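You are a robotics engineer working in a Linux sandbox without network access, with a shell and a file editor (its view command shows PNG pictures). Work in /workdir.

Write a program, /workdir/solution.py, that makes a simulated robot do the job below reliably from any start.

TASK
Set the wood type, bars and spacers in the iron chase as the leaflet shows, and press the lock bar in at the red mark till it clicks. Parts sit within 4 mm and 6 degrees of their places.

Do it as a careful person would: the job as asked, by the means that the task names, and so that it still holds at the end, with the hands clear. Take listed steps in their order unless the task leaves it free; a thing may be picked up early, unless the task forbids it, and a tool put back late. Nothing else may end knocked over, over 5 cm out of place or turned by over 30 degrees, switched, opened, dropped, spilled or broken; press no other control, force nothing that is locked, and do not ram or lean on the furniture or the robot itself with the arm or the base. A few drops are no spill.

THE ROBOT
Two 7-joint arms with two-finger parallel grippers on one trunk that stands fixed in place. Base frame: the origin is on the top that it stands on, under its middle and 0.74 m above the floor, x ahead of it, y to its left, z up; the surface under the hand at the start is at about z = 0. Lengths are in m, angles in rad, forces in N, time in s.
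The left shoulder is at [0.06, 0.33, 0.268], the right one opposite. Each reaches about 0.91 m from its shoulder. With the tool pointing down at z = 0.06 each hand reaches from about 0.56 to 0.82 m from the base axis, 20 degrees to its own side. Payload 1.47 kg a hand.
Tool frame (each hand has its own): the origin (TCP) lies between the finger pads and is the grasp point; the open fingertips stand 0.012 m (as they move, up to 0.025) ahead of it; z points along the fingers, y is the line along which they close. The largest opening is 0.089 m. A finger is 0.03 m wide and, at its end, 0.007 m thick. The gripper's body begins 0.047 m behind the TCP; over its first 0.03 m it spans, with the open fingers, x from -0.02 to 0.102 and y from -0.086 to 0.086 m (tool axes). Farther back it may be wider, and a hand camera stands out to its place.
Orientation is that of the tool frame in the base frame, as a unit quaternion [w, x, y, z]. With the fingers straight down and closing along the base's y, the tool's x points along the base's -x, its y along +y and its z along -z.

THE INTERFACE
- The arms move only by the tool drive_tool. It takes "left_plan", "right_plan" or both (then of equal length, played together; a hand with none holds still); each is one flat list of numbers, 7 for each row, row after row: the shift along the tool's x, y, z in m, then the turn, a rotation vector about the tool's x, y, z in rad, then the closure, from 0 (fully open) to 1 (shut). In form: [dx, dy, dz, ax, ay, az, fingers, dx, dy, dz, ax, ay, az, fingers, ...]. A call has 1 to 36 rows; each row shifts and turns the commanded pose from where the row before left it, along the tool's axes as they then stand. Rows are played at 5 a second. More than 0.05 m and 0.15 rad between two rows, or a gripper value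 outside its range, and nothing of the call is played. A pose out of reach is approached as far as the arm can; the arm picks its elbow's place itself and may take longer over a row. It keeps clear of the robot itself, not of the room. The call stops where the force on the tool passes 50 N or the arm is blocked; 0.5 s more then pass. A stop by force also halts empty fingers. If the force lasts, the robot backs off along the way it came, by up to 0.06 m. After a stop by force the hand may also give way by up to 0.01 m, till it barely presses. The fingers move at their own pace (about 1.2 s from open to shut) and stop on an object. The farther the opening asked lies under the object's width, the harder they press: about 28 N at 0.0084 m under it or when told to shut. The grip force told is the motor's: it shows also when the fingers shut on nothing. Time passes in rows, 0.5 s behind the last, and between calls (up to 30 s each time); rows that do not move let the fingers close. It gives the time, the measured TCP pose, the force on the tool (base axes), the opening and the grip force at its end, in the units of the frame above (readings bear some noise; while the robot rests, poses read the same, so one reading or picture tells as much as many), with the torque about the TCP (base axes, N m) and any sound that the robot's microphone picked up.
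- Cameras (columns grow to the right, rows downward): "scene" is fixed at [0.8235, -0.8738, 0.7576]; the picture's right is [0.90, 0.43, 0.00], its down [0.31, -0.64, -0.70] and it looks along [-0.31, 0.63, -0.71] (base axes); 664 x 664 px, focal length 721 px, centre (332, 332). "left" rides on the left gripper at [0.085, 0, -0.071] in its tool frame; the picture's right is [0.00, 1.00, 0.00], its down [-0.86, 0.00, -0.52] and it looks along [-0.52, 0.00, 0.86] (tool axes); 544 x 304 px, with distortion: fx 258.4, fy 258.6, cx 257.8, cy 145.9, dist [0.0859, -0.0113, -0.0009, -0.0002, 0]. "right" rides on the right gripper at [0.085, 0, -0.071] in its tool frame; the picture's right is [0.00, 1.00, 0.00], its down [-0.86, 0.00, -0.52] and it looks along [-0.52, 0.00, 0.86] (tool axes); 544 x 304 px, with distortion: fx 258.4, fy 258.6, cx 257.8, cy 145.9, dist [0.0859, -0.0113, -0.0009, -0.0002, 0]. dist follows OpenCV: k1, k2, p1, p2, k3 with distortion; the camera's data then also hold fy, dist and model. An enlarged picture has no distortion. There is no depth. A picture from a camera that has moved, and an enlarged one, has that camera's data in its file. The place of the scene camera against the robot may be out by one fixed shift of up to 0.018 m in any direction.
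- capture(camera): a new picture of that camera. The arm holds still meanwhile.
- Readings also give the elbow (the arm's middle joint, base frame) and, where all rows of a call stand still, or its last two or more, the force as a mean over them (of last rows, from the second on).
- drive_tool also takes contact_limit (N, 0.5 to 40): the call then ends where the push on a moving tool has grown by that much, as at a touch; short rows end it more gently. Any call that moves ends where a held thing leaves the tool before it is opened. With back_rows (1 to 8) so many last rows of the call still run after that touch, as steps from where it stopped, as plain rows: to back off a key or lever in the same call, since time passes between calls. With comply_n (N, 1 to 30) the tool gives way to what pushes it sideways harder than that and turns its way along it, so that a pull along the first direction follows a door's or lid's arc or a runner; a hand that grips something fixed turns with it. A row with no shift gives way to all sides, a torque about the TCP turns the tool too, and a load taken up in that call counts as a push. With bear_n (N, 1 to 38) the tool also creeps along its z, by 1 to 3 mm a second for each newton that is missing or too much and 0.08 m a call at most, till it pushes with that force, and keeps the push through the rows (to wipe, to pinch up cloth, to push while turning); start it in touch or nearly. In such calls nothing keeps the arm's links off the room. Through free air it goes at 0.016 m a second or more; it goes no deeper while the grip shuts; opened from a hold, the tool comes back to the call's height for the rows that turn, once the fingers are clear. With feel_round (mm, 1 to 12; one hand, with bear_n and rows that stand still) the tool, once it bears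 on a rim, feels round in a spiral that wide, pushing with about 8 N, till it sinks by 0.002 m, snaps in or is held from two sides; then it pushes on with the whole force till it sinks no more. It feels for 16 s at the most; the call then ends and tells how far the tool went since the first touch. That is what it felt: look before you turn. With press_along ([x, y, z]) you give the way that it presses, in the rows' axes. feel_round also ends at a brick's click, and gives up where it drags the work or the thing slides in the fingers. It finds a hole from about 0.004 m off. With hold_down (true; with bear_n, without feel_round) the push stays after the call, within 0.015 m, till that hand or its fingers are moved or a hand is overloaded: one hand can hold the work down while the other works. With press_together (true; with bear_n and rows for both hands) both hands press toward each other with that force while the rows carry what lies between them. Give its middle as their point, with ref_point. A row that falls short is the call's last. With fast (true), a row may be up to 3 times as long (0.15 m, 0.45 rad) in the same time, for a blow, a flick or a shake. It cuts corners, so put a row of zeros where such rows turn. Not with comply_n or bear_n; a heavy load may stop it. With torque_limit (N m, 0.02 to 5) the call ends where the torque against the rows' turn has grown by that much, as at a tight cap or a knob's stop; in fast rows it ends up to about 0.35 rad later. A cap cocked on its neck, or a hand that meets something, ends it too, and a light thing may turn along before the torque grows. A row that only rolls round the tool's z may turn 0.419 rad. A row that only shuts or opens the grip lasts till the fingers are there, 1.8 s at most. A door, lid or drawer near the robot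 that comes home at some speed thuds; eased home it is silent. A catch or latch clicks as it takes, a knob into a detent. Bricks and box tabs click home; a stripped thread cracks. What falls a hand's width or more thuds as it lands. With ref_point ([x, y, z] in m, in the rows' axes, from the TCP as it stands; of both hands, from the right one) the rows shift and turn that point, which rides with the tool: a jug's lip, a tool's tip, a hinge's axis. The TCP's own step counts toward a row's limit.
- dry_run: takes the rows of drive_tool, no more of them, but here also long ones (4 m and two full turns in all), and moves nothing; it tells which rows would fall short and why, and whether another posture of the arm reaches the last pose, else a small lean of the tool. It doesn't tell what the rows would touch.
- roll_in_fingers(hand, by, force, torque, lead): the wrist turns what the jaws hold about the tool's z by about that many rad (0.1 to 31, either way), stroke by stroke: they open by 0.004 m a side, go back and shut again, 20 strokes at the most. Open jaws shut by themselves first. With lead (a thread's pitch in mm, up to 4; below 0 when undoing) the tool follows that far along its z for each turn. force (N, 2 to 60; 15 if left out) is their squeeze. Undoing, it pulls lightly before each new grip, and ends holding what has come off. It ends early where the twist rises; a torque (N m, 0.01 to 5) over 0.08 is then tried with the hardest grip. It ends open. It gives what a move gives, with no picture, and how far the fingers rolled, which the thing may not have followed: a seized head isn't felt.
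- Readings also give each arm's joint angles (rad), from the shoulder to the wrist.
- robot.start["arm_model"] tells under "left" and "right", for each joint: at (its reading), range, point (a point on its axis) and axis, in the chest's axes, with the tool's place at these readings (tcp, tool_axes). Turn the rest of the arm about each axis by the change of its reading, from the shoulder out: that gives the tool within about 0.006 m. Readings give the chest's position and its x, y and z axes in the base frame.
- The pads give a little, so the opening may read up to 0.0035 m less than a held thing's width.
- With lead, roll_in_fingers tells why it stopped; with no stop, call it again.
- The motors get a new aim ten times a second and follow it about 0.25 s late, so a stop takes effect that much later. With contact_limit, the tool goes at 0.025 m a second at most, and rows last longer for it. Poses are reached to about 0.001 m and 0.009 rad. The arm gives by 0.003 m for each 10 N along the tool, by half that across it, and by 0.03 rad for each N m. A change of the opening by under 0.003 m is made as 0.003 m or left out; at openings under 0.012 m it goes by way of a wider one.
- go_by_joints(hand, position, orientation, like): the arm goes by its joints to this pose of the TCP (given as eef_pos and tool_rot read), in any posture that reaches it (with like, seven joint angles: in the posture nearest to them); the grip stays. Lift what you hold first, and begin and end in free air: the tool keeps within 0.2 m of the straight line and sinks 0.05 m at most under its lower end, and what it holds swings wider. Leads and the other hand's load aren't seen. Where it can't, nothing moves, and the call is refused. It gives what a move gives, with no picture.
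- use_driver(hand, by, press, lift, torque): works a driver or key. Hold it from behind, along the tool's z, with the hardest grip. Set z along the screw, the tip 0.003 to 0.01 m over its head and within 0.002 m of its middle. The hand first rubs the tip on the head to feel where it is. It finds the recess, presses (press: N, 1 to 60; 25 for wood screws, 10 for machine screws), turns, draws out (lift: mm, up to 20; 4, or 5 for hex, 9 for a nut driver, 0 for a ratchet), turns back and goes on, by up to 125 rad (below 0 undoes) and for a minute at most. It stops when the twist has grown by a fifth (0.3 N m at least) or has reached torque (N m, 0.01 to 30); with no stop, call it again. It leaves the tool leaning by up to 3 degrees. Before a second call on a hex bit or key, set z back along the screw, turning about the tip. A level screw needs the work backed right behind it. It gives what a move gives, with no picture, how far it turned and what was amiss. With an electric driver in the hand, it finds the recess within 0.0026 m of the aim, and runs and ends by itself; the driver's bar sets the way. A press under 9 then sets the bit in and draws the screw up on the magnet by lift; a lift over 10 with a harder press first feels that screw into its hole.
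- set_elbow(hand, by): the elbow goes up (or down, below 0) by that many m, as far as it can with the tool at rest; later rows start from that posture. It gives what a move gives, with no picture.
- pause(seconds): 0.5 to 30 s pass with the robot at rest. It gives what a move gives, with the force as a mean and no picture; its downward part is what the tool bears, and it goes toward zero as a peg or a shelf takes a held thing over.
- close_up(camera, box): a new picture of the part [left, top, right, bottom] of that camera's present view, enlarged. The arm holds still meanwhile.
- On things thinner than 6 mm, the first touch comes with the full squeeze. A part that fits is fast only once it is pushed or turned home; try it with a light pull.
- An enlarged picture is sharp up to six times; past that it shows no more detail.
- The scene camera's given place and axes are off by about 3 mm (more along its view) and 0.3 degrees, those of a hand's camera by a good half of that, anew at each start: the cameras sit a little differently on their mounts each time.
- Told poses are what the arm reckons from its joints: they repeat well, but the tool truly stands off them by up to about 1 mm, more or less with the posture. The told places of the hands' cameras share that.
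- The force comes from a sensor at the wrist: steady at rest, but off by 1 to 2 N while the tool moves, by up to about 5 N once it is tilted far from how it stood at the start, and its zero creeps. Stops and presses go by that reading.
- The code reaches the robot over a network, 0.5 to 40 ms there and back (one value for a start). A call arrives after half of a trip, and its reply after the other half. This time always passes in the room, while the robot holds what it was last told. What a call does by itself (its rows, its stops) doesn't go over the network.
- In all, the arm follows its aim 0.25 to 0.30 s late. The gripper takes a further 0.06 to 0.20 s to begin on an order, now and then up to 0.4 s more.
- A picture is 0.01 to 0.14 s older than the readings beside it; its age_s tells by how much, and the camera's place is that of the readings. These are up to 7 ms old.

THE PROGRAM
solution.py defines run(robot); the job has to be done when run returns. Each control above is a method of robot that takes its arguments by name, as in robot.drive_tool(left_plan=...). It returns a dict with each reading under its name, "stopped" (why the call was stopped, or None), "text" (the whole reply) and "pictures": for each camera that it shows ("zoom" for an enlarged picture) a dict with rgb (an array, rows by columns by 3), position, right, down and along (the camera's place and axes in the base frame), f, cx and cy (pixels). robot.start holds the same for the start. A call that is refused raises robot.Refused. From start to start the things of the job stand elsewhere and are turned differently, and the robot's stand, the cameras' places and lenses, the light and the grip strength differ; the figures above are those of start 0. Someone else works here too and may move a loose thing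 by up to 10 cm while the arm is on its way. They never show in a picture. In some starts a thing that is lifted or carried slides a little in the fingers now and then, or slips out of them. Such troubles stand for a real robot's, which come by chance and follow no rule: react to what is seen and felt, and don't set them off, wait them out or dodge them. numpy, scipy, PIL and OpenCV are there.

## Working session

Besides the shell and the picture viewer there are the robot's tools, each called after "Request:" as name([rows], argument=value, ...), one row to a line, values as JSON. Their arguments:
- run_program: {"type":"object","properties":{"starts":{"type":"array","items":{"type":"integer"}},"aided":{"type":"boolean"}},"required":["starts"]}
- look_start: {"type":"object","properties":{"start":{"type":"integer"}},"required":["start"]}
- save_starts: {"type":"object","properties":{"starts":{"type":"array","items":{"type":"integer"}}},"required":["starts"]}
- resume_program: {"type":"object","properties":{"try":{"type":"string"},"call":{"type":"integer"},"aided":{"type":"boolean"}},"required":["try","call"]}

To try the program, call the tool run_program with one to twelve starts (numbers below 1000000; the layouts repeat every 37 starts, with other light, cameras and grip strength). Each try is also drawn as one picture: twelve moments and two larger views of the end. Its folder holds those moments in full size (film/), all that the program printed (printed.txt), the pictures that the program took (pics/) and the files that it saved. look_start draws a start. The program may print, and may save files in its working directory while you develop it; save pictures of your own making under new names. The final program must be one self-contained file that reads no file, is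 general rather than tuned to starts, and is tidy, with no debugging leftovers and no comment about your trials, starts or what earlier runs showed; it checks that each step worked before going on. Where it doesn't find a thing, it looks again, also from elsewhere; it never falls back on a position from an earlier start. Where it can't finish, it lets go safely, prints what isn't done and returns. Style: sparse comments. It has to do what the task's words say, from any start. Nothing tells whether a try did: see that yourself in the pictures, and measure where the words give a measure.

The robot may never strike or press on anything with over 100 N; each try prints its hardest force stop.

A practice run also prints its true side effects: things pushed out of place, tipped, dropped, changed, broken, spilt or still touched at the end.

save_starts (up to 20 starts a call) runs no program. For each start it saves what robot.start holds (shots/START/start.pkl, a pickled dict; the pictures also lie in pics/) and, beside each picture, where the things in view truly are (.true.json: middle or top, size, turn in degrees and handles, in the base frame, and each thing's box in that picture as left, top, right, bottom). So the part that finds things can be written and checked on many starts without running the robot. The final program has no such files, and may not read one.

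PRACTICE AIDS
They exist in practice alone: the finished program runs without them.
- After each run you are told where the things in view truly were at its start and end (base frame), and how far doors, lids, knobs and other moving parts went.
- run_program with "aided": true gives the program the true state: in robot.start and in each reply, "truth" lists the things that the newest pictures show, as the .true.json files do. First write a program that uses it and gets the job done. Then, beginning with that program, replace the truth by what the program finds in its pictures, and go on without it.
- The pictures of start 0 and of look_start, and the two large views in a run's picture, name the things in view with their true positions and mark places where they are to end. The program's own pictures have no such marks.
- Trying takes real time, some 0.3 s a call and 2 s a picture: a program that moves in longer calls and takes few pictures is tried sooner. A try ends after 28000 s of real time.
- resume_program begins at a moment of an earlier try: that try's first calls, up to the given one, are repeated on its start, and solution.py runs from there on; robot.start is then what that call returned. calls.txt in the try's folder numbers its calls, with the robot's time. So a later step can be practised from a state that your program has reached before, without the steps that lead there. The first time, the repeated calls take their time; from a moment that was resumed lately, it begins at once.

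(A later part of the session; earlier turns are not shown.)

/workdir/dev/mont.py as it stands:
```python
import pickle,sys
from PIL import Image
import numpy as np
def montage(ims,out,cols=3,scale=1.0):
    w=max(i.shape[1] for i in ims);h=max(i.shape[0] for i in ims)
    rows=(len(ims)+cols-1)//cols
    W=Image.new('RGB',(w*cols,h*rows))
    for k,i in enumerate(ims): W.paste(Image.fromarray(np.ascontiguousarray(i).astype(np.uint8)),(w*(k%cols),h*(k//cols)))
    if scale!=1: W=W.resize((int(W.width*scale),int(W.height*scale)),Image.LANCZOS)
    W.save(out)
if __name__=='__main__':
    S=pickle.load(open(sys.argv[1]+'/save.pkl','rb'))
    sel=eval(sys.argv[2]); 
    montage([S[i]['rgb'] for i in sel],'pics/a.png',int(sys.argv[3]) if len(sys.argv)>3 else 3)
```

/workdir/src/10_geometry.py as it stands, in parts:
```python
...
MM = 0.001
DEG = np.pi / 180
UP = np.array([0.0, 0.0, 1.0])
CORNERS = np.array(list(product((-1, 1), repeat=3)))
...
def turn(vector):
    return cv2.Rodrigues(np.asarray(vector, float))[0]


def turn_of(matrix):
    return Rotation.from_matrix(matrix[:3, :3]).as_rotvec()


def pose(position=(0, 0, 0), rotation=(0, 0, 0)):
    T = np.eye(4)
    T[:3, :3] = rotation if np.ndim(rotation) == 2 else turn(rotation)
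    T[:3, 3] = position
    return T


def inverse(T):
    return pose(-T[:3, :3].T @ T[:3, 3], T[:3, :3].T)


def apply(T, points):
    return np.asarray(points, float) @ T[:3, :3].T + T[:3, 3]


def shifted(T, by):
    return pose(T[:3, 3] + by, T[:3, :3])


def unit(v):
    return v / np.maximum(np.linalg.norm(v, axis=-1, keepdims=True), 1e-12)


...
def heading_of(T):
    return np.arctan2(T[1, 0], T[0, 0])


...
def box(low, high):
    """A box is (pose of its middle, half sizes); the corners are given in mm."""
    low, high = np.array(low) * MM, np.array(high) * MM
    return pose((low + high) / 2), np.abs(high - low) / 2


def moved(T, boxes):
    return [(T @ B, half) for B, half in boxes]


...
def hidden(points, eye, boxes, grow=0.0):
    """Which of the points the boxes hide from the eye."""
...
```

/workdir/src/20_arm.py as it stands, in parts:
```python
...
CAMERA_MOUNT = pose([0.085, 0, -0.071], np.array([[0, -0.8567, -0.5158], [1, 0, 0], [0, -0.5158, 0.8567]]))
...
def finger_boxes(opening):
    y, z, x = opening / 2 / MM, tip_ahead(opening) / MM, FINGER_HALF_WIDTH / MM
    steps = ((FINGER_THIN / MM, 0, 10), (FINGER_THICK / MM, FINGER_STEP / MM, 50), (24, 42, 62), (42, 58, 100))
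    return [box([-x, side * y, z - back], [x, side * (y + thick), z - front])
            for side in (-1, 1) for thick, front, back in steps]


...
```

View /workdir/pics/a.png

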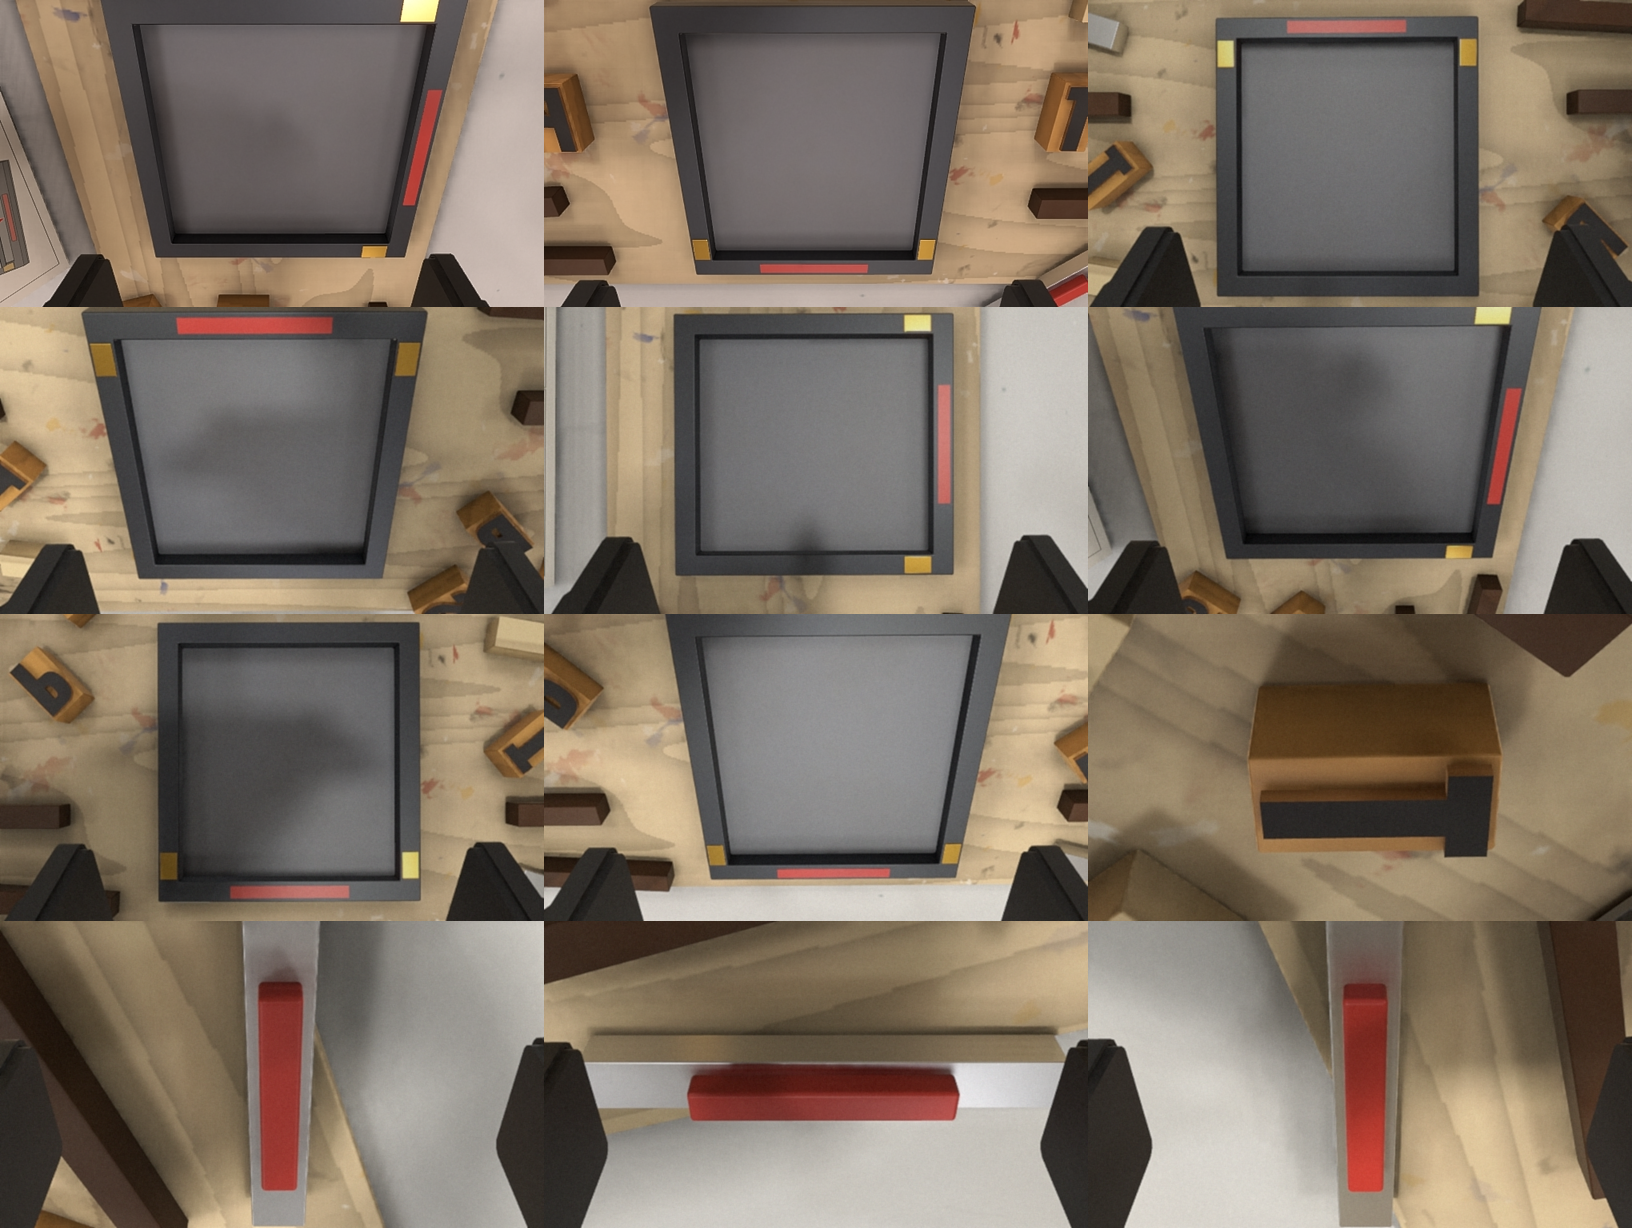

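```bash
cd /workdir; cat > src/30_picture.py <<'E'

# ---------------------------------------------------------------- pictures

class Eye:
    """What is learnt about the hand camera: how it sits on its mount, and its colour cast."""

    def __init__(self):
        self.offset, self.cast = np.eye(4), np.zeros(3, np.float32)


class Picture:
    def __init__(self, shot, opening, eye):
        axes = np.column_stack([shot["right"], shot["down"], shot["along"]])
        self.told = pose(shot["position"], Rotation.from_matrix(axes).as_matrix())
        self.tool = self.told @ inverse(CAMERA_MOUNT)
        self.f, self.middle = shot["f"], np.array([shot["cx"], shot["cy"]]) - 0.5
        self.rgb, self.eye = np.asarray(shot["rgb"], np.uint8), eye
        self.fingers = moved(self.tool, finger_boxes(opening))

    @property
    def camera(self):
        return self.told @ self.eye.offset

    @property
    def origin(self):
        return self.camera[:3, 3]

    def pixels(self, points):
        seen = apply(inverse(self.camera), points)
        return self.middle + self.f * seen[..., :2] / np.maximum(seen[..., 2:], 0.01)

    def lift(self, pixels, height):
        """Where the rays of the pixels meet a level plane."""
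        rays = np.c_[(pixels - self.middle) / self.f, np.ones(len(pixels))] @ self.camera[:3, :3].T
        return self.origin + rays * (height - self.origin[2]) / np.minimum(rays[:, 2:], -0.05)

    def shows(self, points):
        pixels = self.pixels(points)
        inside = np.all((pixels > 1) & (pixels < np.array(self.rgb.shape[1::-1]) - 2), -1)
        return inside & (self.read(self.free, points) > 0.99)

    def read(self, layer, points):
        pixels = self.pixels(points).astype(np.float32)
        grid = pixels if pixels.ndim == 3 else pixels[None]
        values = cv2.remap(layer, grid, None, cv2.INTER_LINEAR, borderMode=cv2.BORDER_REPLICATE)
        return values if pixels.ndim == 3 else values[0]

    @cached_property
    def free(self):
        """1 where the fingers do not cover the picture."""
        free = np.ones(self.rgb.shape[:2], np.float32)
        for T, half in self.fingers:
            corners = self.pixels(apply(T, CORNERS * (half + 1.5 * MM)))
            cv2.fillConvexPoly(free, cv2.convexHull(np.clip(corners, -20000, 20000).astype(np.int32)), 0)
        return free

    @cached_property
    def logs(self):
        return np.log(self.rgb.astype(np.float32) + 6)
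E
sed -i 's/^UP = np.array(\[0.0, 0.0, 1.0\])/UP = np.array([0.0, 0.0, 1.0])\nCORNERS = np.array(list(product((-1, 1), repeat=3)))/' src/10_geometry.py
cat > dev/lib.py <<'E'
import sys,glob,pickle,time,json; sys.path.insert(0,'/workdir/dev')
from mont import montage
for _f in sorted(glob.glob('/workdir/src/*.py')): exec(compile(open(_f).read(),_f,'exec'))
np.set_printoptions(precision=2,suppress=True,linewidth=200)
RUNS=sorted(glob.glob('/workdir/runs/00[89]_start*'),key=lambda r:int(r.split('start')[1]))
def undist(d):
    if 'dist' not in d: return d
    K=np.array([[d['f'],0,d['cx']-.5],[0,d['fy'],d['cy']-.5],[0,0,1]]); K2=K.copy(); K2[1,1]=d['f']
    e=dict(d); e['rgb']=cv2.undistort(d['rgb'],K,np.array(d['dist']),None,K2); return e
def load(run,eye):
    D=pickle.load(open(run+'/save.pkl','rb')); P=[]
    for d in D['pics']:
        p=Picture(undist(d),d['opening'],eye); p.tag=d['tag']; P.append(p)
    return D,P
def dots(im,px,col,s=1):
    for u in px:
        if np.all(np.abs(u)<5000): cv2.circle(im,(int((u[0]+.5)*s*16-8),int((u[1]+.5)*s*16-8)),10,col,-1,cv2.LINE_AA,4)
def big(p,s=1): return cv2.resize(p.rgb,None,fx=s,fy=s,interpolation=cv2.INTER_CUBIC).copy()
E
cat > dev/c1.py <<'E'
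from lib import *
def outline(poly,z,step=4):
    poly=np.array(poly,float); P=[];Tn=[]
    for a,b in zip(poly,np.roll(poly,-1,0)):
        n=max(1,int(np.linalg.norm(b-a)/step))
        for t in (np.arange(n)+.5)/n: P.append([*(a+t*(b-a)),z]); Tn.append([*unit(b-a),0])
    return np.array(P)*MM,np.array(Tn)
def rect(x0,y0,x1,y1): return [(x0,y0),(x1,y0),(x1,y1),(x0,y1)]
parts=[outline(rect(-89,-95,89,95),13),outline(rect(-89,-95,89,95),-5),outline(rect(-75,-81,75,81),13),outline(rect(-75,-81,75,81),0),outline(rect(-40,-92,40,-84),13,3)]
PT=np.vstack([p[0] for p in parts]); TN=np.vstack([p[1] for p in parts]); ID=np.concatenate([[i]*len(p[0]) for i,p in enumerate(parts)])
SOL=[box([-89,-95,-5],[-75,95,13]),box([75,-95,-5],[89,95,13]),box([-89,-95,-5],[89,-81,13]),box([-89,81,-5],[89,95,13])]
def offsets(p,T,reach):
    P=apply(T,PT); t=TN@T[:3,:3].T; ray=P-p.origin
    ok=p.shows(P)&~hidden(P,p.origin,moved(T,SOL),-0.0002)
    # near outer top edges are weak
    out=np.cross(t,UP); ok&=~((ID==0)&((out*ray).sum(1)<0))
    idx=np.flatnonzero(ok); P,t,ray=P[ok],t[ok],ray[ok]
    g=unit(np.cross(ray,t)); px=np.linalg.norm(ray,axis=1).mean()/p.f
    reach=max(reach,2.5*px); s=np.linspace(-1.5,1.5,37)*reach
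    prof=sum(p.read(p.logs,(P+k*MM*t)[:,None]+s[:,None]*g[:,None]) for k in(-1,0,1))/3
    d=np.linalg.norm(ndimage.gaussian_filter1d(prof,max(0.7*px/(s[1]-s[0]),1),axis=1,order=1),axis=2)
    sc=(d*np.exp(-.5*(s/reach)**2))*((d>np.roll(d,1,1))&(d>=np.roll(d,-1,1))); sc[:,[0,-1]]=0
    j=np.clip(sc.argmax(1),1,35); r=np.arange(len(P)); a,b,c=d[r,j-1],d[r,j],d[r,j+1]
    off=s[j]+(s[1]-s[0])*np.clip(.5*(a-c)/np.minimum(a-2*b+c,-1e-9),-1,1)
    w=np.minimum(sc.max(1)/(s[1]-s[0])*px/0.08,1)
    return P,g,off,w,idx,ray
def calibrate(P,T,eye,scale=True):
    k=1.0; f0=[p.f for p in P]
    for reach in (8,6,4,3,2,1.5,1,1,1):
        A=[];B=[];R=[]
        for p in P:
            X,g,off,w,idx,ray=offsets(p,T,reach*MM); C=p.camera
            w=w/(1+(off/(0.4*reach*MM))**2)
            gc=g@C[:3,:3]; xc=ray@C[:3,:3]
            J=np.c_[g,np.cross(X-T[:3,3],g)[:,2],-gc,-np.cross(xc,gc),(gc[:,:2]*xc[:,:2]).sum(1)]
            A.append(J*np.sqrt(w)[:,None]);B.append(off*np.sqrt(w)); R.append((off,w,idx))
        A=np.vstack(A);B=np.concatenate(B)
        pri=np.diag([0,0,0,0,.1,.1,.1,.03,.03,.03,0.01 if scale else 100])
        x=np.linalg.lstsq(np.vstack([A,pri]),np.r_[B,np.zeros(11)],rcond=None)[0]
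        T=pose(T[:3,3]+x[:3],turn([0,0,x[3]])@T[:3,:3]); eye.offset=eye.offset@pose(x[4:7],x[7:10]); k*=1+x[10]
        for p,f in zip(P,f0): p.f=f*k
    for p,f in zip(P,f0): p.f=f
    return T,k,R
if __name__=='__main__':
  out={}
  for run in RUNS:
    eye=Eye(); D,P=load(run,eye); P=[p for p in P if p.tag in('calz',) or p is P[11]]
    for sc in (True,False):
        eye.offset=np.eye(4)
        T,k,R=calibrate(P,shifted(D['chase'],[0,0,.014]),eye,sc)
        print(run[-7:],T[:3,3]*1e3,'%.2f'%(heading_of(T)/DEG),eye.offset[:3,3]*1e3,turn_of(eye.offset)/DEG,'%.4f'%k,np.array([np.sqrt((w*o**2).sum()/w.sum())*1e3 for o,w,_ in R]))
    o,w,i=(np.concatenate(x) for x in zip(*R)); print('    bias',np.array([(o*w)[ID[i]==k].sum()/w[ID[i]==k].sum()*1e3 for k in range(5)]))
    out[run]=(T,eye.offset)
  pickle.dump(out,open('dev/cal.pkl','wb'))
E
python dev/c1.py
```

```text
_start0 [ 519.03 -313.33    9.03] -47.68 [ 5.49 -9.49 -9.91] [-1.16 -1.55  2.62] 1.0634 [0.58 0.53 0.51 0.43 0.37 0.62]
_start0 [ 519.41 -313.09   11.88] -48.95 [ 8.42 -1.47  8.1 ] [-0.04 -2.27  3.58] 1.0000 [0.42 0.33 0.49 0.51 0.37 0.4 ]
    bias [-0.02  0.97  0.03  0.21  0.16]
_start1 [ 555.04 -348.8    14.34] -44.89 [-0.52 -2.68  0.22] [-0.11 -0.08  0.05] 1.0041 [0.23 0.25 0.25 0.24 0.2  0.28]
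_start1 [ 555.05 -348.81   14.65] -44.87 [-0.5  -2.31  1.01] [-0.06 -0.08  0.03] 1.0000 [0.23 0.26 0.26 0.24 0.2  0.29]
    bias [-0.1  -0.11 -0.01  0.12  0.12]
_start3 [ 519.76 -315.63   15.66] -43.96 [-0.7  -0.48 -4.4 ] [ 0.02  0.38 -1.1 ] 1.0077 [0.47 0.56 0.37 0.23 0.23 0.43]
_start3 [ 519.89 -315.48   15.04] -44.11 [-0.36 -1.81 -1.38] [-0.17  0.31 -0.98] 1.0000 [0.59 0.67 0.38 0.24 0.19 0.85]
    bias [-0.02  0.12  0.02  0.09  0.28]
_start4 [ 522.02 -313.35    7.83] -46.28 [  5.36 -13.58 -12.04] [-1.75 -0.87  1.29] 1.0613 [0.74 0.61 0.42 0.33 0.42 0.36]
_start4 [ 522.8  -312.7     8.61] -47.15 [ 6.83 -7.33  7.74] [-0.8  -1.29  2.  ] 1.0000 [0.49 0.55 0.39 0.39 0.32 0.82]
    bias [-0.03  1.01  0.02  0.12 -0.07]
_start6 [ 523.43 -310.39    4.2 ] -49.69 [  5.01 -13.49   0.95] [-1.48 -1.48  4.57] 1.0353 [0.68 0.73 0.3  0.44 0.28 0.59]
_start6 [ 523.09 -311.37    8.47] -47.19 [  7.44 -11.03   7.21] [-1.29 -1.56  1.87] 1.0000 [0.6  0.64 0.39 0.39 0.36 0.66]
    bias [0.08 0.05 0.06 0.13 0.03]
_start7 [ 521.41 -314.19   11.93] -47.16 [ 7.25 -1.5  -1.29] [-0.07 -1.42  1.89] 1.0156 [0.51 0.38 0.49 0.36 0.3  0.55]
_start7 [ 520.85 -314.8    14.1 ] -46.18 [4.53 0.6  1.73] [ 0.15 -0.86  0.99] 1.0000 [0.64 0.27 0.39 0.31 0.25 0.62]
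    bias [-0.06 -0.88  0.03  0.12  0.09]
_start8 [ 520.65 -314.55   15.54] -45.17 [ 0.95 -0.63 -4.22] [-0.16 -0.24  0.13] 1.0029 [0.25 0.27 0.26 0.23 0.21 0.28]
_start8 [ 520.64 -314.55   15.81] -45.17 [ 0.94 -0.29 -3.7 ] [-0.12 -0.24  0.14] 1.0000 [0.25 0.28 0.26 0.24 0.22 0.28]
    bias [-0.1  -0.23 -0.    0.09  0.06]
start10 [ 488.77 -345.53    1.91] -49.12 [  6.71 -14.53   1.12] [-1.55 -1.77  4.06] 1.0401 [1.06 0.78 0.34 0.39 0.31 0.47]
start10 [ 488.13 -346.73    7.91] -47.02 [ 7.6  -9.79  7.28] [-1.09 -1.69  1.91] 1.0000 [0.59 0.69 0.43 0.41 0.38 0.72]
    bias [ 0.06  0.09  0.02  0.23 -0.15]
start12 [ 525.73 -308.28    5.26] -49.47 [ 1.93 -4.2   2.21] [-0.59 -0.64  4.21] 1.0312 [0.54 0.61 0.56 0.51 0.36 0.48]
start12 [ 526.07 -308.07    4.07] -48.85 [ 4.27 -2.99 10.52] [-0.17 -0.96  3.49] 1.0000 [0.49 0.51 0.55 0.49 0.62 0.44]
    bias [-0.03  0.02 -0.02  0.23 -0.24]
start16 [ 488.87 -344.8     4.81] -49.78 [ 1.8  -8.21 -0.2 ] [-1.18 -0.77  4.64] 1.0167 [0.57 0.44 0.51 0.51 0.35 0.65]
start16 [ 489.03 -344.68    5.5 ] -50.24 [ 2.3  -7.43  3.84] [-1.07 -0.94  5.12] 1.0000 [0.62 0.47 0.53 0.52 0.39 0.61]
    bias [-0.01  0.25 -0.01  0.21 -0.03]
start17 [ 593.3  -383.73    4.78] -47.48 [  7.6  -10.94   2.84] [-1.06 -1.58  1.91] 1.0197 [0.59 0.78 0.37 0.33 0.29 0.47]
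start17 [ 592.7  -384.39    7.29] -46.61 [ 5.85 -9.61  6.95] [-0.98 -1.18  1.16] 1.0000 [0.43 0.66 0.4  0.31 0.24 0.71]
    bias [ 0.01 -0.92  0.03  0.07 -0.04]
```

```bash
cd /workdir; cat > src/40_fit.py <<'E'

# ---------------------------------------------------------------- fitting shapes to pictures

class Shape:
    """Edges of a thing, each with the change of colour that is met on crossing it inward."""

    def __init__(self, solids, *edges):
        self.solids = solids
        rows = [row for group in edges for row in group]
        self.points, self.along, self.inward, self.normals, self.change = (np.array(x, float) for x in zip(*rows))


def edge(a, b, inward, normals, change, spacing):
    length = np.linalg.norm(b - a)
    count = max(1, int(length / (spacing * MM)))
    return [(a + (b - a) * (i + 0.5) / count, (b - a) / length, inward, normals, change) for i in range(count)]


def silhouette(solid, change, spacing=3):
    (T, half), axes, rows = solid, np.eye(3), []
    for i, a, b in product(range(3), (-1, 1), (-1, 1)):
        first, second = a * axes[i - 1], b * axes[i - 2]
        middle, reach = T[:3, 3] + (first + second) * half, axes[i] * (half - MM)
        rows += edge(middle - reach, middle + reach, -first - second, (first, second), change, spacing)
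    return rows


def outline(corners, height, change, spacing=3, rim=False):
    """A level polygon (mm) with its inside on the left; a rim counts only where it hides its wall."""
    corners, rows = np.c_[corners, np.full(len(corners), height)] * MM, []
    for a, b in zip(corners, np.roll(corners, -1, 0)):
        inward = np.cross(UP, unit(b - a))
        rows += edge(a, b, inward, (UP, inward if rim else -UP), change, spacing)
    return rows


def rectangle(left, front, right, back):
    return [(left, front), (right, front), (right, back), (left, back)]


def edges_seen(picture, shape, T, reach, others=()):
    """For each edge point in view: its place, the way across it, how far off it is seen, and how clearly."""
    R, origin = T[:3, :3], picture.origin
    points = apply(T, shape.points)
    facing = np.einsum("nkj,nj->nk", shape.normals, (points - origin) @ R) < 0
    keep = (facing[:, 0] != facing[:, 1]) & picture.shows(points)
    keep[keep] = ~hidden(points[keep], origin, moved(T, shape.solids) + list(others), -0.2 * MM)
    points, along, change = points[keep], shape.along[keep] @ R.T, shape.change[keep]
    if not len(points):
        return points, points, np.zeros(0), np.zeros(0)
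    across = unit(np.cross(points - origin, along))
    across *= np.sign(np.sum(across * (shape.inward[keep] @ R.T), 1) + 1e-12)[:, None]
    pixel = np.linalg.norm(points - origin, axis=1).mean() / picture.f
    reach = max(reach, 1.5 * pixel)
    steps, step = np.linspace(-2 * reach, 2 * reach, 41, retstep=True)
    lines = points[:, None] + steps[:, None] * across[:, None]
    profile = sum(picture.read(picture.values, lines + k * MM * along[:, None]) for k in (-0.7, 0, 0.7))
    blur = max(0.7 * pixel / step, 1.0)
    slope = ndimage.gaussian_filter1d(profile, blur, axis=1, order=1) * 2.5 * blur
    slope /= ndimage.gaussian_filter1d(profile, 5 * blur, axis=1)
    strength = np.where(change.any(1)[:, None], np.einsum("nsc,nc->ns", slope, change), np.linalg.norm(slope, axis=2))
    before, here, after = strength[:, :-2], strength[:, 1:-1], strength[:, 2:]
    merit = np.where((here > before) & (here >= after), here, 0) * np.exp(-0.5 * (steps[1:-1] / reach) ** 2)
    best = np.arange(len(points)), merit.argmax(1)
    a, b, c = before[best], here[best], after[best]
    offset = steps[1:-1][best[1]] + step * np.clip(0.5 * (a - c) / np.minimum(a - 2 * b + c, -1e-9), -1, 1)
    return points, across, offset, np.clip(merit[best] / 0.12, 0, 1)


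def trust(offset, clearness, reach):
    return np.sqrt(clearness / (1 + (offset / (0.5 * reach)) ** 2))


def calibrate(eye, pictures, T):
    """Fits the chase's pose and the camera's seat together."""
    for shape, reach in [(CHASE_OUTSIDE, r) for r in (10, 8, 6, 4, 3, 2, 1.5)] + [(CHASE, r) for r in (1, 0.8, 0.6, 0.6)]:
        rows = [np.c_[np.diag([0, 0, 0, 0, 0.1, 0.1, 0.1, 0.03, 0.03, 0.03]), np.zeros(10)]]
        for picture in pictures:
            points, across, offset, clearness = edges_seen(picture, shape, T, reach * MM)
            way, ray = across @ picture.camera[:3, :3], apply(inverse(picture.camera), points)
            rows.append(np.c_[across, np.cross(points - T[:3, 3], across)[:, 2], -way, np.cross(way, ray), offset]
                        * trust(offset, clearness, reach * MM)[:, None])
        rows = np.vstack(rows)
        x = np.linalg.lstsq(rows[:, :-1], rows[:, -1], rcond=None)[0]
        T = pose(T[:3, 3] + x[:3], turn(x[3] * UP) @ T[:3, :3])
        eye.offset = eye.offset @ pose(x[4:7], x[7:])
    return T
E
cat > src/45_things.py <<'E'

# ---------------------------------------------------------------- the things of the job

ANY = (0, 0, 0)
LIGHTER, DARKER = (0.33, 0.33, 0.33), (-0.33, -0.33, -0.33)
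INKED, AMBER, BROWN, RED = (-1, 0, 0), (0.7, 0, -0.7), (0.4, -0.4, -0.6), (0.7, -0.7, 0)

# The chase's frame lies on the middle of its floor: x along the rows, y away from the red mark.
RIM = 13 * MM
CHASE_BODY = box([-89, -95, -5], [89, 95, 13])
WALLS = [box([-89, -95, -5], [-75, 95, 13]), box([75, -95, -5], [89, 95, 13]),
         box([-89, -95, -5], [89, -81, 13]), box([-89, 81, -5], [89, 95, 13])]
CHASE_OUTSIDE = Shape(WALLS, silhouette(CHASE_BODY, DARKER, 4))
CHASE = Shape(WALLS, silhouette(CHASE_BODY, DARKER, 4),
              outline(rectangle(-75, -81, 75, 81), 0, LIGHTER, 4),
              outline(rectangle(-75, -81, 75, 81), 13, LIGHTER, 4, rim=True),
              outline(rectangle(-40, -92, 40, -84), 13, RED))
E
cat >> src/30_picture.py <<'E'

    @cached_property
    def values(self):
        return self.rgb.astype(np.float32) + 6
E
cat > dev/c1.py <<'E'
from lib import *
out={}
for run in RUNS:
    eye=Eye(); D,P=load(run,eye); P=[p for p in P if p.tag in('calz',) or p is P[11]]
    t=time.time(); T=calibrate(eye,P,shifted(D['chase'],[0,0,.014])); t=time.time()-t
    R=[edges_seen(p,CHASE,T,0.0006) for p in P]
    print(run[-7:],T[:3,3]*1e3,'%.2f'%(heading_of(T)/DEG),eye.offset[:3,3]*1e3,turn_of(eye.offset)/DEG,np.array([np.sqrt((w*o**2).sum()/w.sum())*1e3 for _,_,o,w in R]),'%.1fs'%t)
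    X,g,o,w=(np.concatenate(x) for x in zip(*R)); X=apply(inverse(T),X)*1e3; out_=np.maximum(abs(X[:,0])-88,abs(X[:,1])-94)>0; top=X[:,2]>12; red=top&~out_&(X[:,1]<-83)
    print('      inward bias top/bottom/rim/floor/red',np.array([(o*w)[m].sum()/w[m].sum()*1e3 for m in (out_&top,out_&~top,~out_&top&~red,~out_&~top,red)]))
    out[run]=(T,eye.offset)
pickle.dump(out,open('dev/cal.pkl','wb'))
E
python dev/c1.py
```

```text
_start0 [ 522.09 -309.12    5.  ] -37.95 [ -4.81 -27.33  -8.24] [-3.74  1.45 -6.03] [0.89 1.02 0.95 0.7  1.02 1.11] 0.3s
      inward bias top/bottom/rim/floor/red [-0.03  0.07 -0.24  0.13  0.08]
_start1 [ 555.07 -348.82   15.06] -44.88 [-0.55 -2.15  0.52] [-0.04 -0.07  0.05] [0.32 0.39 0.39 0.26 0.28 0.48] 0.3s
      inward bias top/bottom/rim/floor/red [ 0.11 -0.08  0.13 -0.17 -0.33]
_start3 [ 519.33 -316.16   17.69] -43.62 [ 0.06  0.28 -4.25] [ 0.04  0.37 -1.49] [0.32 0.54 0.51 0.39 0.29 0.49] 0.3s
      inward bias top/bottom/rim/floor/red [ 0.11  0.36  0.07 -0.1  -0.25]
_start4 [ 525.06 -311.52   13.16] -38.81 [  8.81 -19.26  -9.54] [-2.99 -0.97 -4.67] [1.01 0.78 0.93 0.91 0.93 1.05] 0.2s
      inward bias top/bottom/rim/floor/red [-0.05  0.22 -0.37 -0.02  0.62]
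_start6 [ 524.16 -309.78    2.3 ] -40.86 [7.83 7.93 7.58] [ 1.6  -0.93 -4.03] [0.88 0.99 0.9  0.82 0.56 0.97] 0.2s
      inward bias top/bottom/rim/floor/red [-0.03 -0.11 -0.24  0.03  0.05]
_start7 [ 520.1  -315.58   16.32] -45.13 [-0.69  1.48 -0.83] [0.14 0.13 0.23] [0.37 0.43 0.37 0.32 0.22 0.49] 0.3s
      inward bias top/bottom/rim/floor/red [ 0.11  0.06  0.11 -0.11 -0.32]
_start8 [ 520.66 -314.55   16.06] -45.20 [ 0.88 -0.43 -4.16] [-0.15 -0.24  0.19] [0.32 0.37 0.43 0.26 0.3  0.46] 0.3s
      inward bias top/bottom/rim/floor/red [ 0.1  -0.03  0.14 -0.12 -0.35]
start10 [ 487.72 -342.25   15.64] -42.69 [ -1.53 -16.73 -20.81] [-2.72  0.63 -1.88] [0.65 0.86 0.86 0.89 0.59 0.97] 0.4s
      inward bias top/bottom/rim/floor/red [-0.08  0.05 -0.74  0.23  0.1 ]
start12 [ 525.49 -310.05   10.85] -39.58 [  2.33 -16.41 -13.98] [-2.63  0.77 -4.25] [0.64 0.8  0.97 0.96 0.93 0.99] 0.3s
      inward bias top/bottom/rim/floor/red [-0.01  0.29 -0.56  0.25  0.39]
start16 [ 489.11 -345.44   16.21] -37.97 [  6.33 -10.69 -21.43] [-2.03 -0.25 -5.08] [0.69 0.76 0.88 0.9  1.06 0.84] 0.3s
      inward bias top/bottom/rim/floor/red [-0.03  0.11 -0.13 -0.08  0.4 ]
start17 [ 593.44 -382.12   13.57] -39.47 [ 8.09 -9.57 -7.78] [-1.39 -0.97 -4.23] [0.68 1.14 1.09 0.88 0.93 0.75] 0.3s
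      inward bias top/bottom/rim/floor/red [-0.01 -0.56  0.21 -0.11  0.52]
```

```bash
cd /workdir; cat > dev/c2.py <<'E'
from lib import *
ims=[]
for run in (RUNS[0],RUNS[3]):
    eye=Eye(); D,P=load(run,eye); P=[p for p in P if p.tag in('calz',) or p is P[11]]
    T=shifted(D['chase'],[0,0,.014]); print(T[:3,3])
    for p in P:
        X,g,o,w=edges_seen(p,CHASE_OUTSIDE,T,0.01); im=big(p); dots(im,p.pixels(X),(0,255,0)); dots(im,p.pixels(X+g*o[:,None]),(255,0,255)); im[p.free<1]//=2; im[p.free<1,2]+=80; ims.append(im)
montage(ims,'pics/a.png',3)
E
python dev/c2.py
```

```text
[ 0.52 -0.31  0.01]
[ 0.53 -0.31  0.01]
```

View /workdir/pics/a.png

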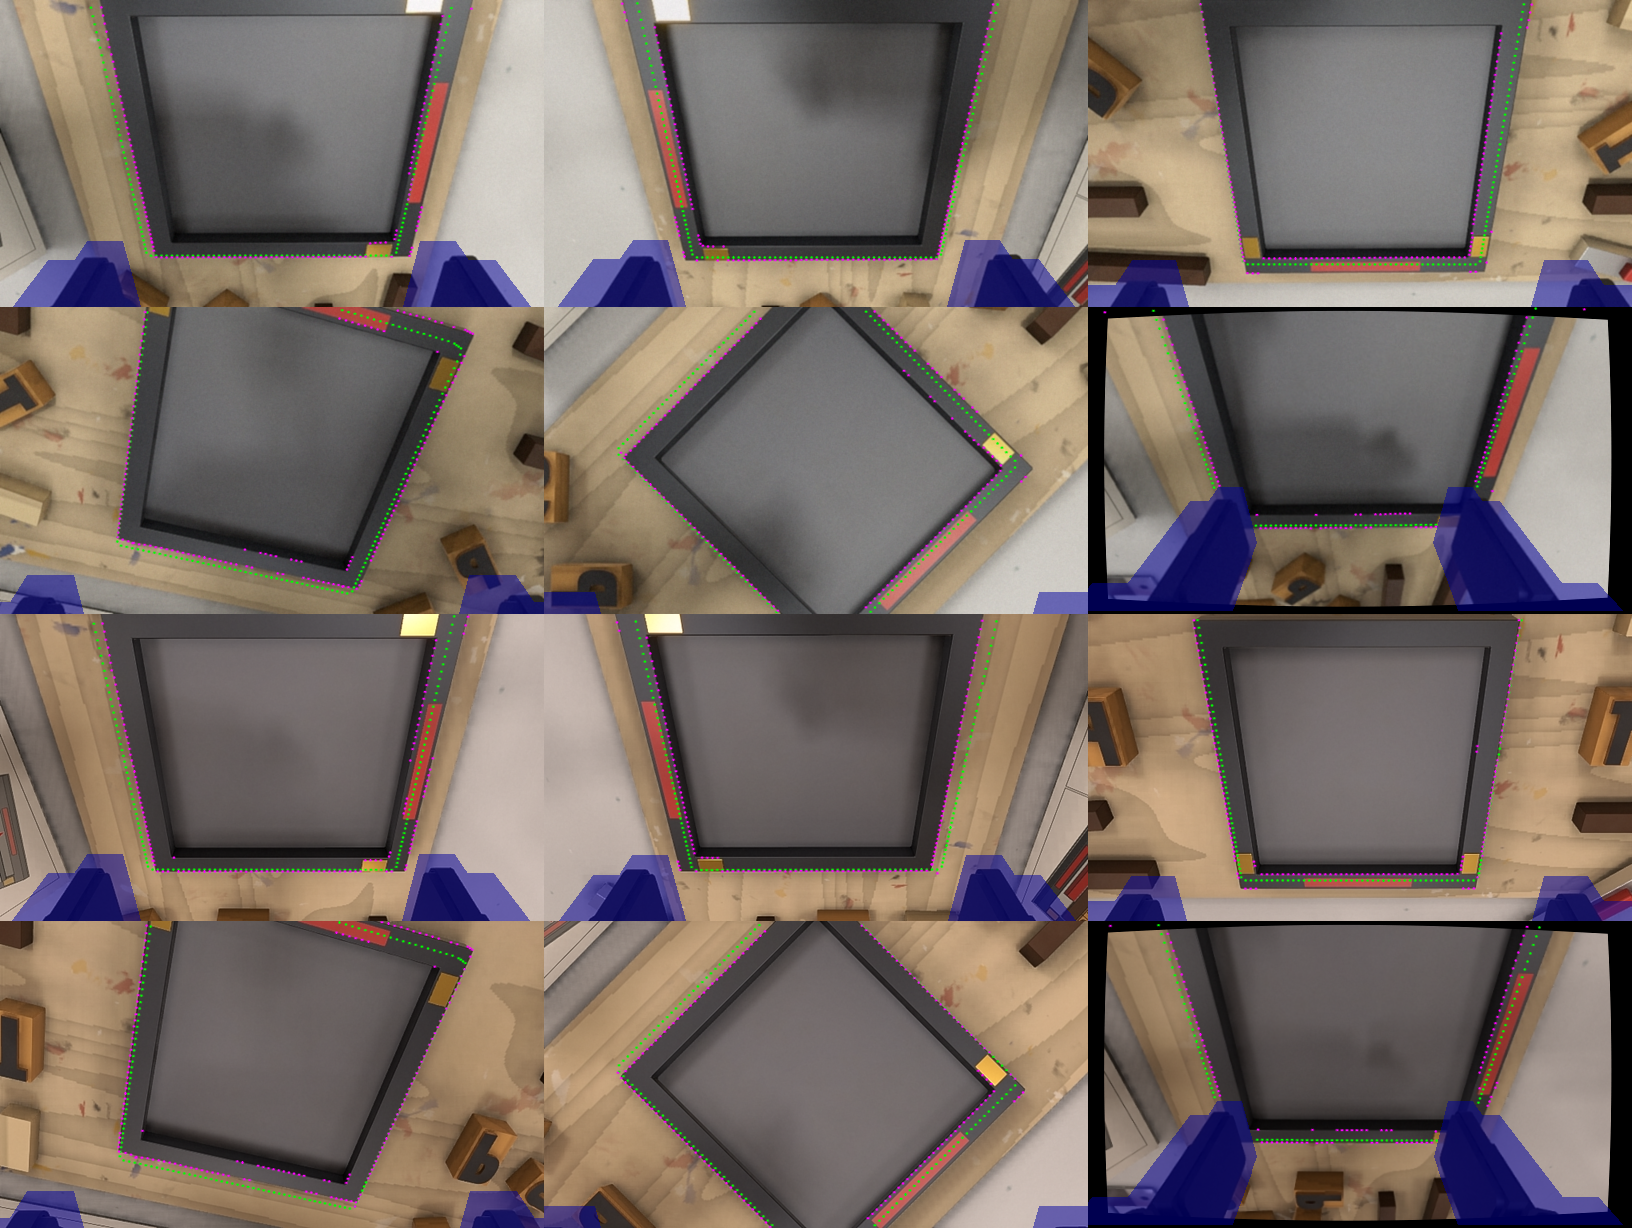

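```bash
cd /workdir; python - <<'E'
import re
s=open('src/40_fit.py').read()
a=s.index('def calibrate')
s=s[:a]+'''def calibrate(eye, pictures, T):
    """Fits the chase's pose and the camera's seat together."""
    stages = [(CHASE_OUTSIDE, r) for r in (12, 9, 6, 5, 4, 3, 2, 1.5)] + [(CHASE, r) for r in (1, 0.8, 0.6, 0.6)]
    for shape, reach in stages:
        firm = np.r_[0, 0, 0, 0, 1, 1, 1, 0.3, 0.3, 0.3] * 0.1 * reach ** 2
        rows = [np.c_[np.diag(firm), -firm * np.r_[0, 0, 0, 0, eye.offset[:3, 3], turn_of(eye.offset)]]]
'''+s[s.index("        for picture in pictures:\n            points, across, offset, clearness = edges_seen(picture, shape, T, reach * MM)\n            way"):]
open('src/40_fit.py','w').write(s)
s=open('src/45_things.py').read()
s=s.replace("LIGHTER, DARKER = (0.33, 0.33, 0.33), (-0.33, -0.33, -0.33)","LIGHTER, IRON = (0.33, 0.33, 0.33), (-0.3, -1, 0.9)").replace("DARKER","IRON")
open('src/45_things.py','w').write(s)
E
python dev/c1.py
```

```text
_start0 [ 517.92 -314.98   15.21] -45.19 [-0.65 -0.38  5.31] [-0.06 -0.28  0.4 ] [0.41 0.49 0.47 0.35 0.32 0.56] 0.3s
      inward bias top/bottom/rim/floor/red [ 0.16  0.78  0.07 -0.22 -0.36]
_start1 [ 555.06 -348.83   15.13] -44.86 [-0.58 -2.02  0.33] [-0.03 -0.06  0.02] [0.34 0.41 0.4  0.28 0.28 0.5 ] 0.3s
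      inward bias top/bottom/rim/floor/red [ 0.13  0.08  0.11 -0.2  -0.32]
_start3 [ 519.29 -316.16   17.81] -43.65 [ 0.06  0.4  -4.42] [ 0.05  0.37 -1.45] [0.32 0.53 0.5  0.38 0.28 0.5 ] 0.3s
      inward bias top/bottom/rim/floor/red [ 0.13  0.37  0.05 -0.11 -0.25]
_start4 [ 520.66 -315.06   14.76] -44.53 [ 2.06 -2.32  1.78] [-0.36 -0.09 -0.43] [0.35 0.38 0.38 0.35 0.26 0.51] 0.2s
      inward bias top/bottom/rim/floor/red [ 0.11  0.41  0.04 -0.19 -0.33]
_start6 [ 520.67 -314.02   17.65] -44.79 [-0.67 -2.71 -0.99] [-0.38  0.16 -0.13] [0.47 0.44 0.49 0.28 0.28 0.66] 0.3s
      inward bias top/bottom/rim/floor/red [ 0.15  0.42  0.07 -0.13 -0.37]
_start7 [ 520.1  -315.58   16.34] -45.15 [-0.78  1.42 -0.98] [0.13 0.14 0.26] [0.36 0.45 0.37 0.3  0.22 0.49] 0.3s
      inward bias top/bottom/rim/floor/red [ 0.12  0.13  0.04 -0.13 -0.32]
_start8 [ 520.66 -314.56   16.01] -45.17 [ 0.86 -0.46 -4.19] [-0.16 -0.23  0.15] [0.32 0.38 0.44 0.27 0.3  0.47] 0.3s
      inward bias top/bottom/rim/floor/red [ 0.11  0.04  0.12 -0.14 -0.35]
start10 [ 485.74 -349.6    17.45] -44.33 [ 0.16 -0.92 -1.1 ] [-0.08  0.01 -0.49] [0.42 0.5  0.49 0.38 0.32 0.5 ] 0.3s
      inward bias top/bottom/rim/floor/red [ 0.2   0.81  0.09 -0.23 -0.35]
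start12 [ 520.32 -314.45   16.22] -43.77 [1.8  2.83 1.12] [-0.16  0.31 -1.07] [0.44 0.44 0.5  0.32 0.29 0.53] 0.3s
      inward bias top/bottom/rim/floor/red [ 0.13  0.08  0.1  -0.15 -0.39]
start16 [ 483.8  -350.43   16.25] -44.65 [ 1.81  1.39 -6.32] [-0.27  0.05 -0.29] [0.35 0.38 0.43 0.33 0.26 0.51] 0.3s
      inward bias top/bottom/rim/floor/red [ 0.14  0.24  0.09 -0.17 -0.33]
start17 [ 590.98 -386.3    15.8 ] -44.60 [ 0.22 -1.06 -1.66] [ 0.    0.08 -0.64] [0.38 0.37 0.3  0.23 0.23 0.49] 0.3s
      inward bias top/bottom/rim/floor/red [ 0.12 -0.    0.09 -0.11 -0.24]
```

```bash
cd /workdir; python - <<'E'
s=open('src/40_fit.py').read()
s=s.replace('''firm = np.r_[0, 0, 0, 0, 1, 1, 1, 0.3, 0.3, 0.3] * 0.1 * reach ** 2''','''firm = np.r_[0, 0, 1000, 0, 1, 1, 1, 1, 1, 1] * max(reach, 2) ** 2 / 4''')
s=s.replace('"""Fits the chase\'s pose and the camera\'s seat together."""','"""Fits the camera\'s seat together with the place of the chase, whose height is known."""')
open('src/40_fit.py','w').write(s)
s=open('src/45_things.py').read()
s=s.replace("LIGHTER, IRON = (0.33, 0.33, 0.33), (-0.3, -1, 0.9)","LIGHTER, DARKER, IRON = (0.3, 0.6, 0.1), (-0.3, -0.6, -0.1), (-0.3, -1, 0.9)")
s=s.replace("CHASE = Shape(WALLS, silhouette(CHASE_BODY, IRON, 4),","CHASE = Shape(WALLS, [row for row in silhouette(CHASE_BODY, DARKER, 4) if row[0][2] > 0],")
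open('src/45_things.py','w').write(s)
E
sed -i 's/np.array(\[(o\*w)\[m\].sum()\/w\[m\].sum()\*1e3 for m in (out_&top,out_&~top,/np.array([(o*w)[m].sum()\/w[m].sum()*1e3 for m in (out_\&top,/' dev/c1.py; python dev/c1.py
```

```text
_start0 [ 518.05 -314.97   14.  ] -44.76 [-1.17 -0.94  6.37] [-0.06 -0.12 -0.  ] [0.41 0.46 0.49 0.31 0.48 0.58] 0.3s
      inward bias top/bottom/rim/floor/red [ 0.07  0.13 -0.25 -0.35]
_start1 [ 555.16 -348.81   14.  ] -44.82 [-0.7  -2.64  1.44] [-0.06 -0.04 -0.  ] [0.35 0.41 0.44 0.27 0.36 0.52] 0.3s
      inward bias top/bottom/rim/floor/red [ 0.06  0.25 -0.23 -0.3 ]
_start3 [ 519.19 -316.3    14.  ] -45.15 [ 0.7  -1.8  -0.88] [-0.04  0.01  0.  ] [0.32 0.43 0.29 0.61 0.9  0.55] 0.3s
      inward bias top/bottom/rim/floor/red [ 0.01  0.35 -0.22 -0.2 ]
_start4 [ 520.72 -314.99   14.  ] -44.90 [ 1.48 -1.68  2.77] [-0.2  -0.05 -0.  ] [0.4  0.43 0.4  0.31 0.35 0.61] 0.3s
      inward bias top/bottom/rim/floor/red [ 0.06  0.42 -0.21 -0.33]
_start6 [ 520.78 -313.91   14.  ] -44.95 [ 0.08 -3.02  2.24] [-0.13  0.02 -0.01] [0.48 0.51 0.43 0.29 1.17 0.99] 0.2s
      inward bias top/bottom/rim/floor/red [-0.01  0.51 -0.29 -0.29]
_start7 [ 520.22 -315.6    14.  ] -44.95 [-0.17 -0.42  1.2 ] [-0.05  0.06  0.  ] [0.43 0.47 0.36 0.52 0.46 0.5 ] 0.3s
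      inward bias top/bottom/rim/floor/red [ 0.04  0.3  -0.2  -0.3 ]
_start8 [ 520.79 -314.47   14.  ] -44.96 [ 0.07 -1.08 -2.19] [-0.11 -0.05 -0.01] [0.34 0.42 0.45 0.29 0.64 0.51] 0.3s
      inward bias top/bottom/rim/floor/red [ 0.06  0.41 -0.19 -0.32]
start10 [ 485.81 -349.53   14.  ] -44.79 [-0.14 -2.49  1.97] [-0.09 -0.02 -0.  ] [0.46 0.54 0.42 0.46 0.94 0.55] 0.3s
      inward bias top/bottom/rim/floor/red [ 0.02  0.41 -0.37 -0.33]
start12 [ 520.26 -314.4    14.  ] -44.85 [2.11 2.05 3.29] [-0.12  0.06  0.  ] [0.49 0.4  0.43 0.36 0.87 0.51] 0.3s
      inward bias top/bottom/rim/floor/red [ 0.07  0.36 -0.21 -0.35]
start16 [ 483.94 -350.37   14.  ] -44.97 [ 1.74  0.98 -3.87] [-0.18  0.01  0.01] [0.48 0.38 0.54 0.31 0.62 0.59] 0.3s
      inward bias top/bottom/rim/floor/red [ 0.08  0.62 -0.21 -0.31]
start17 [ 591.08 -386.21   14.  ] -45.21 [ 0.16 -2.06  0.22] [-0.05 -0.01 -0.01] [0.41 0.36 0.42 0.27 0.44 0.48] 0.3s
      inward bias top/bottom/rim/floor/red [ 0.09  0.39 -0.13 -0.23]
```

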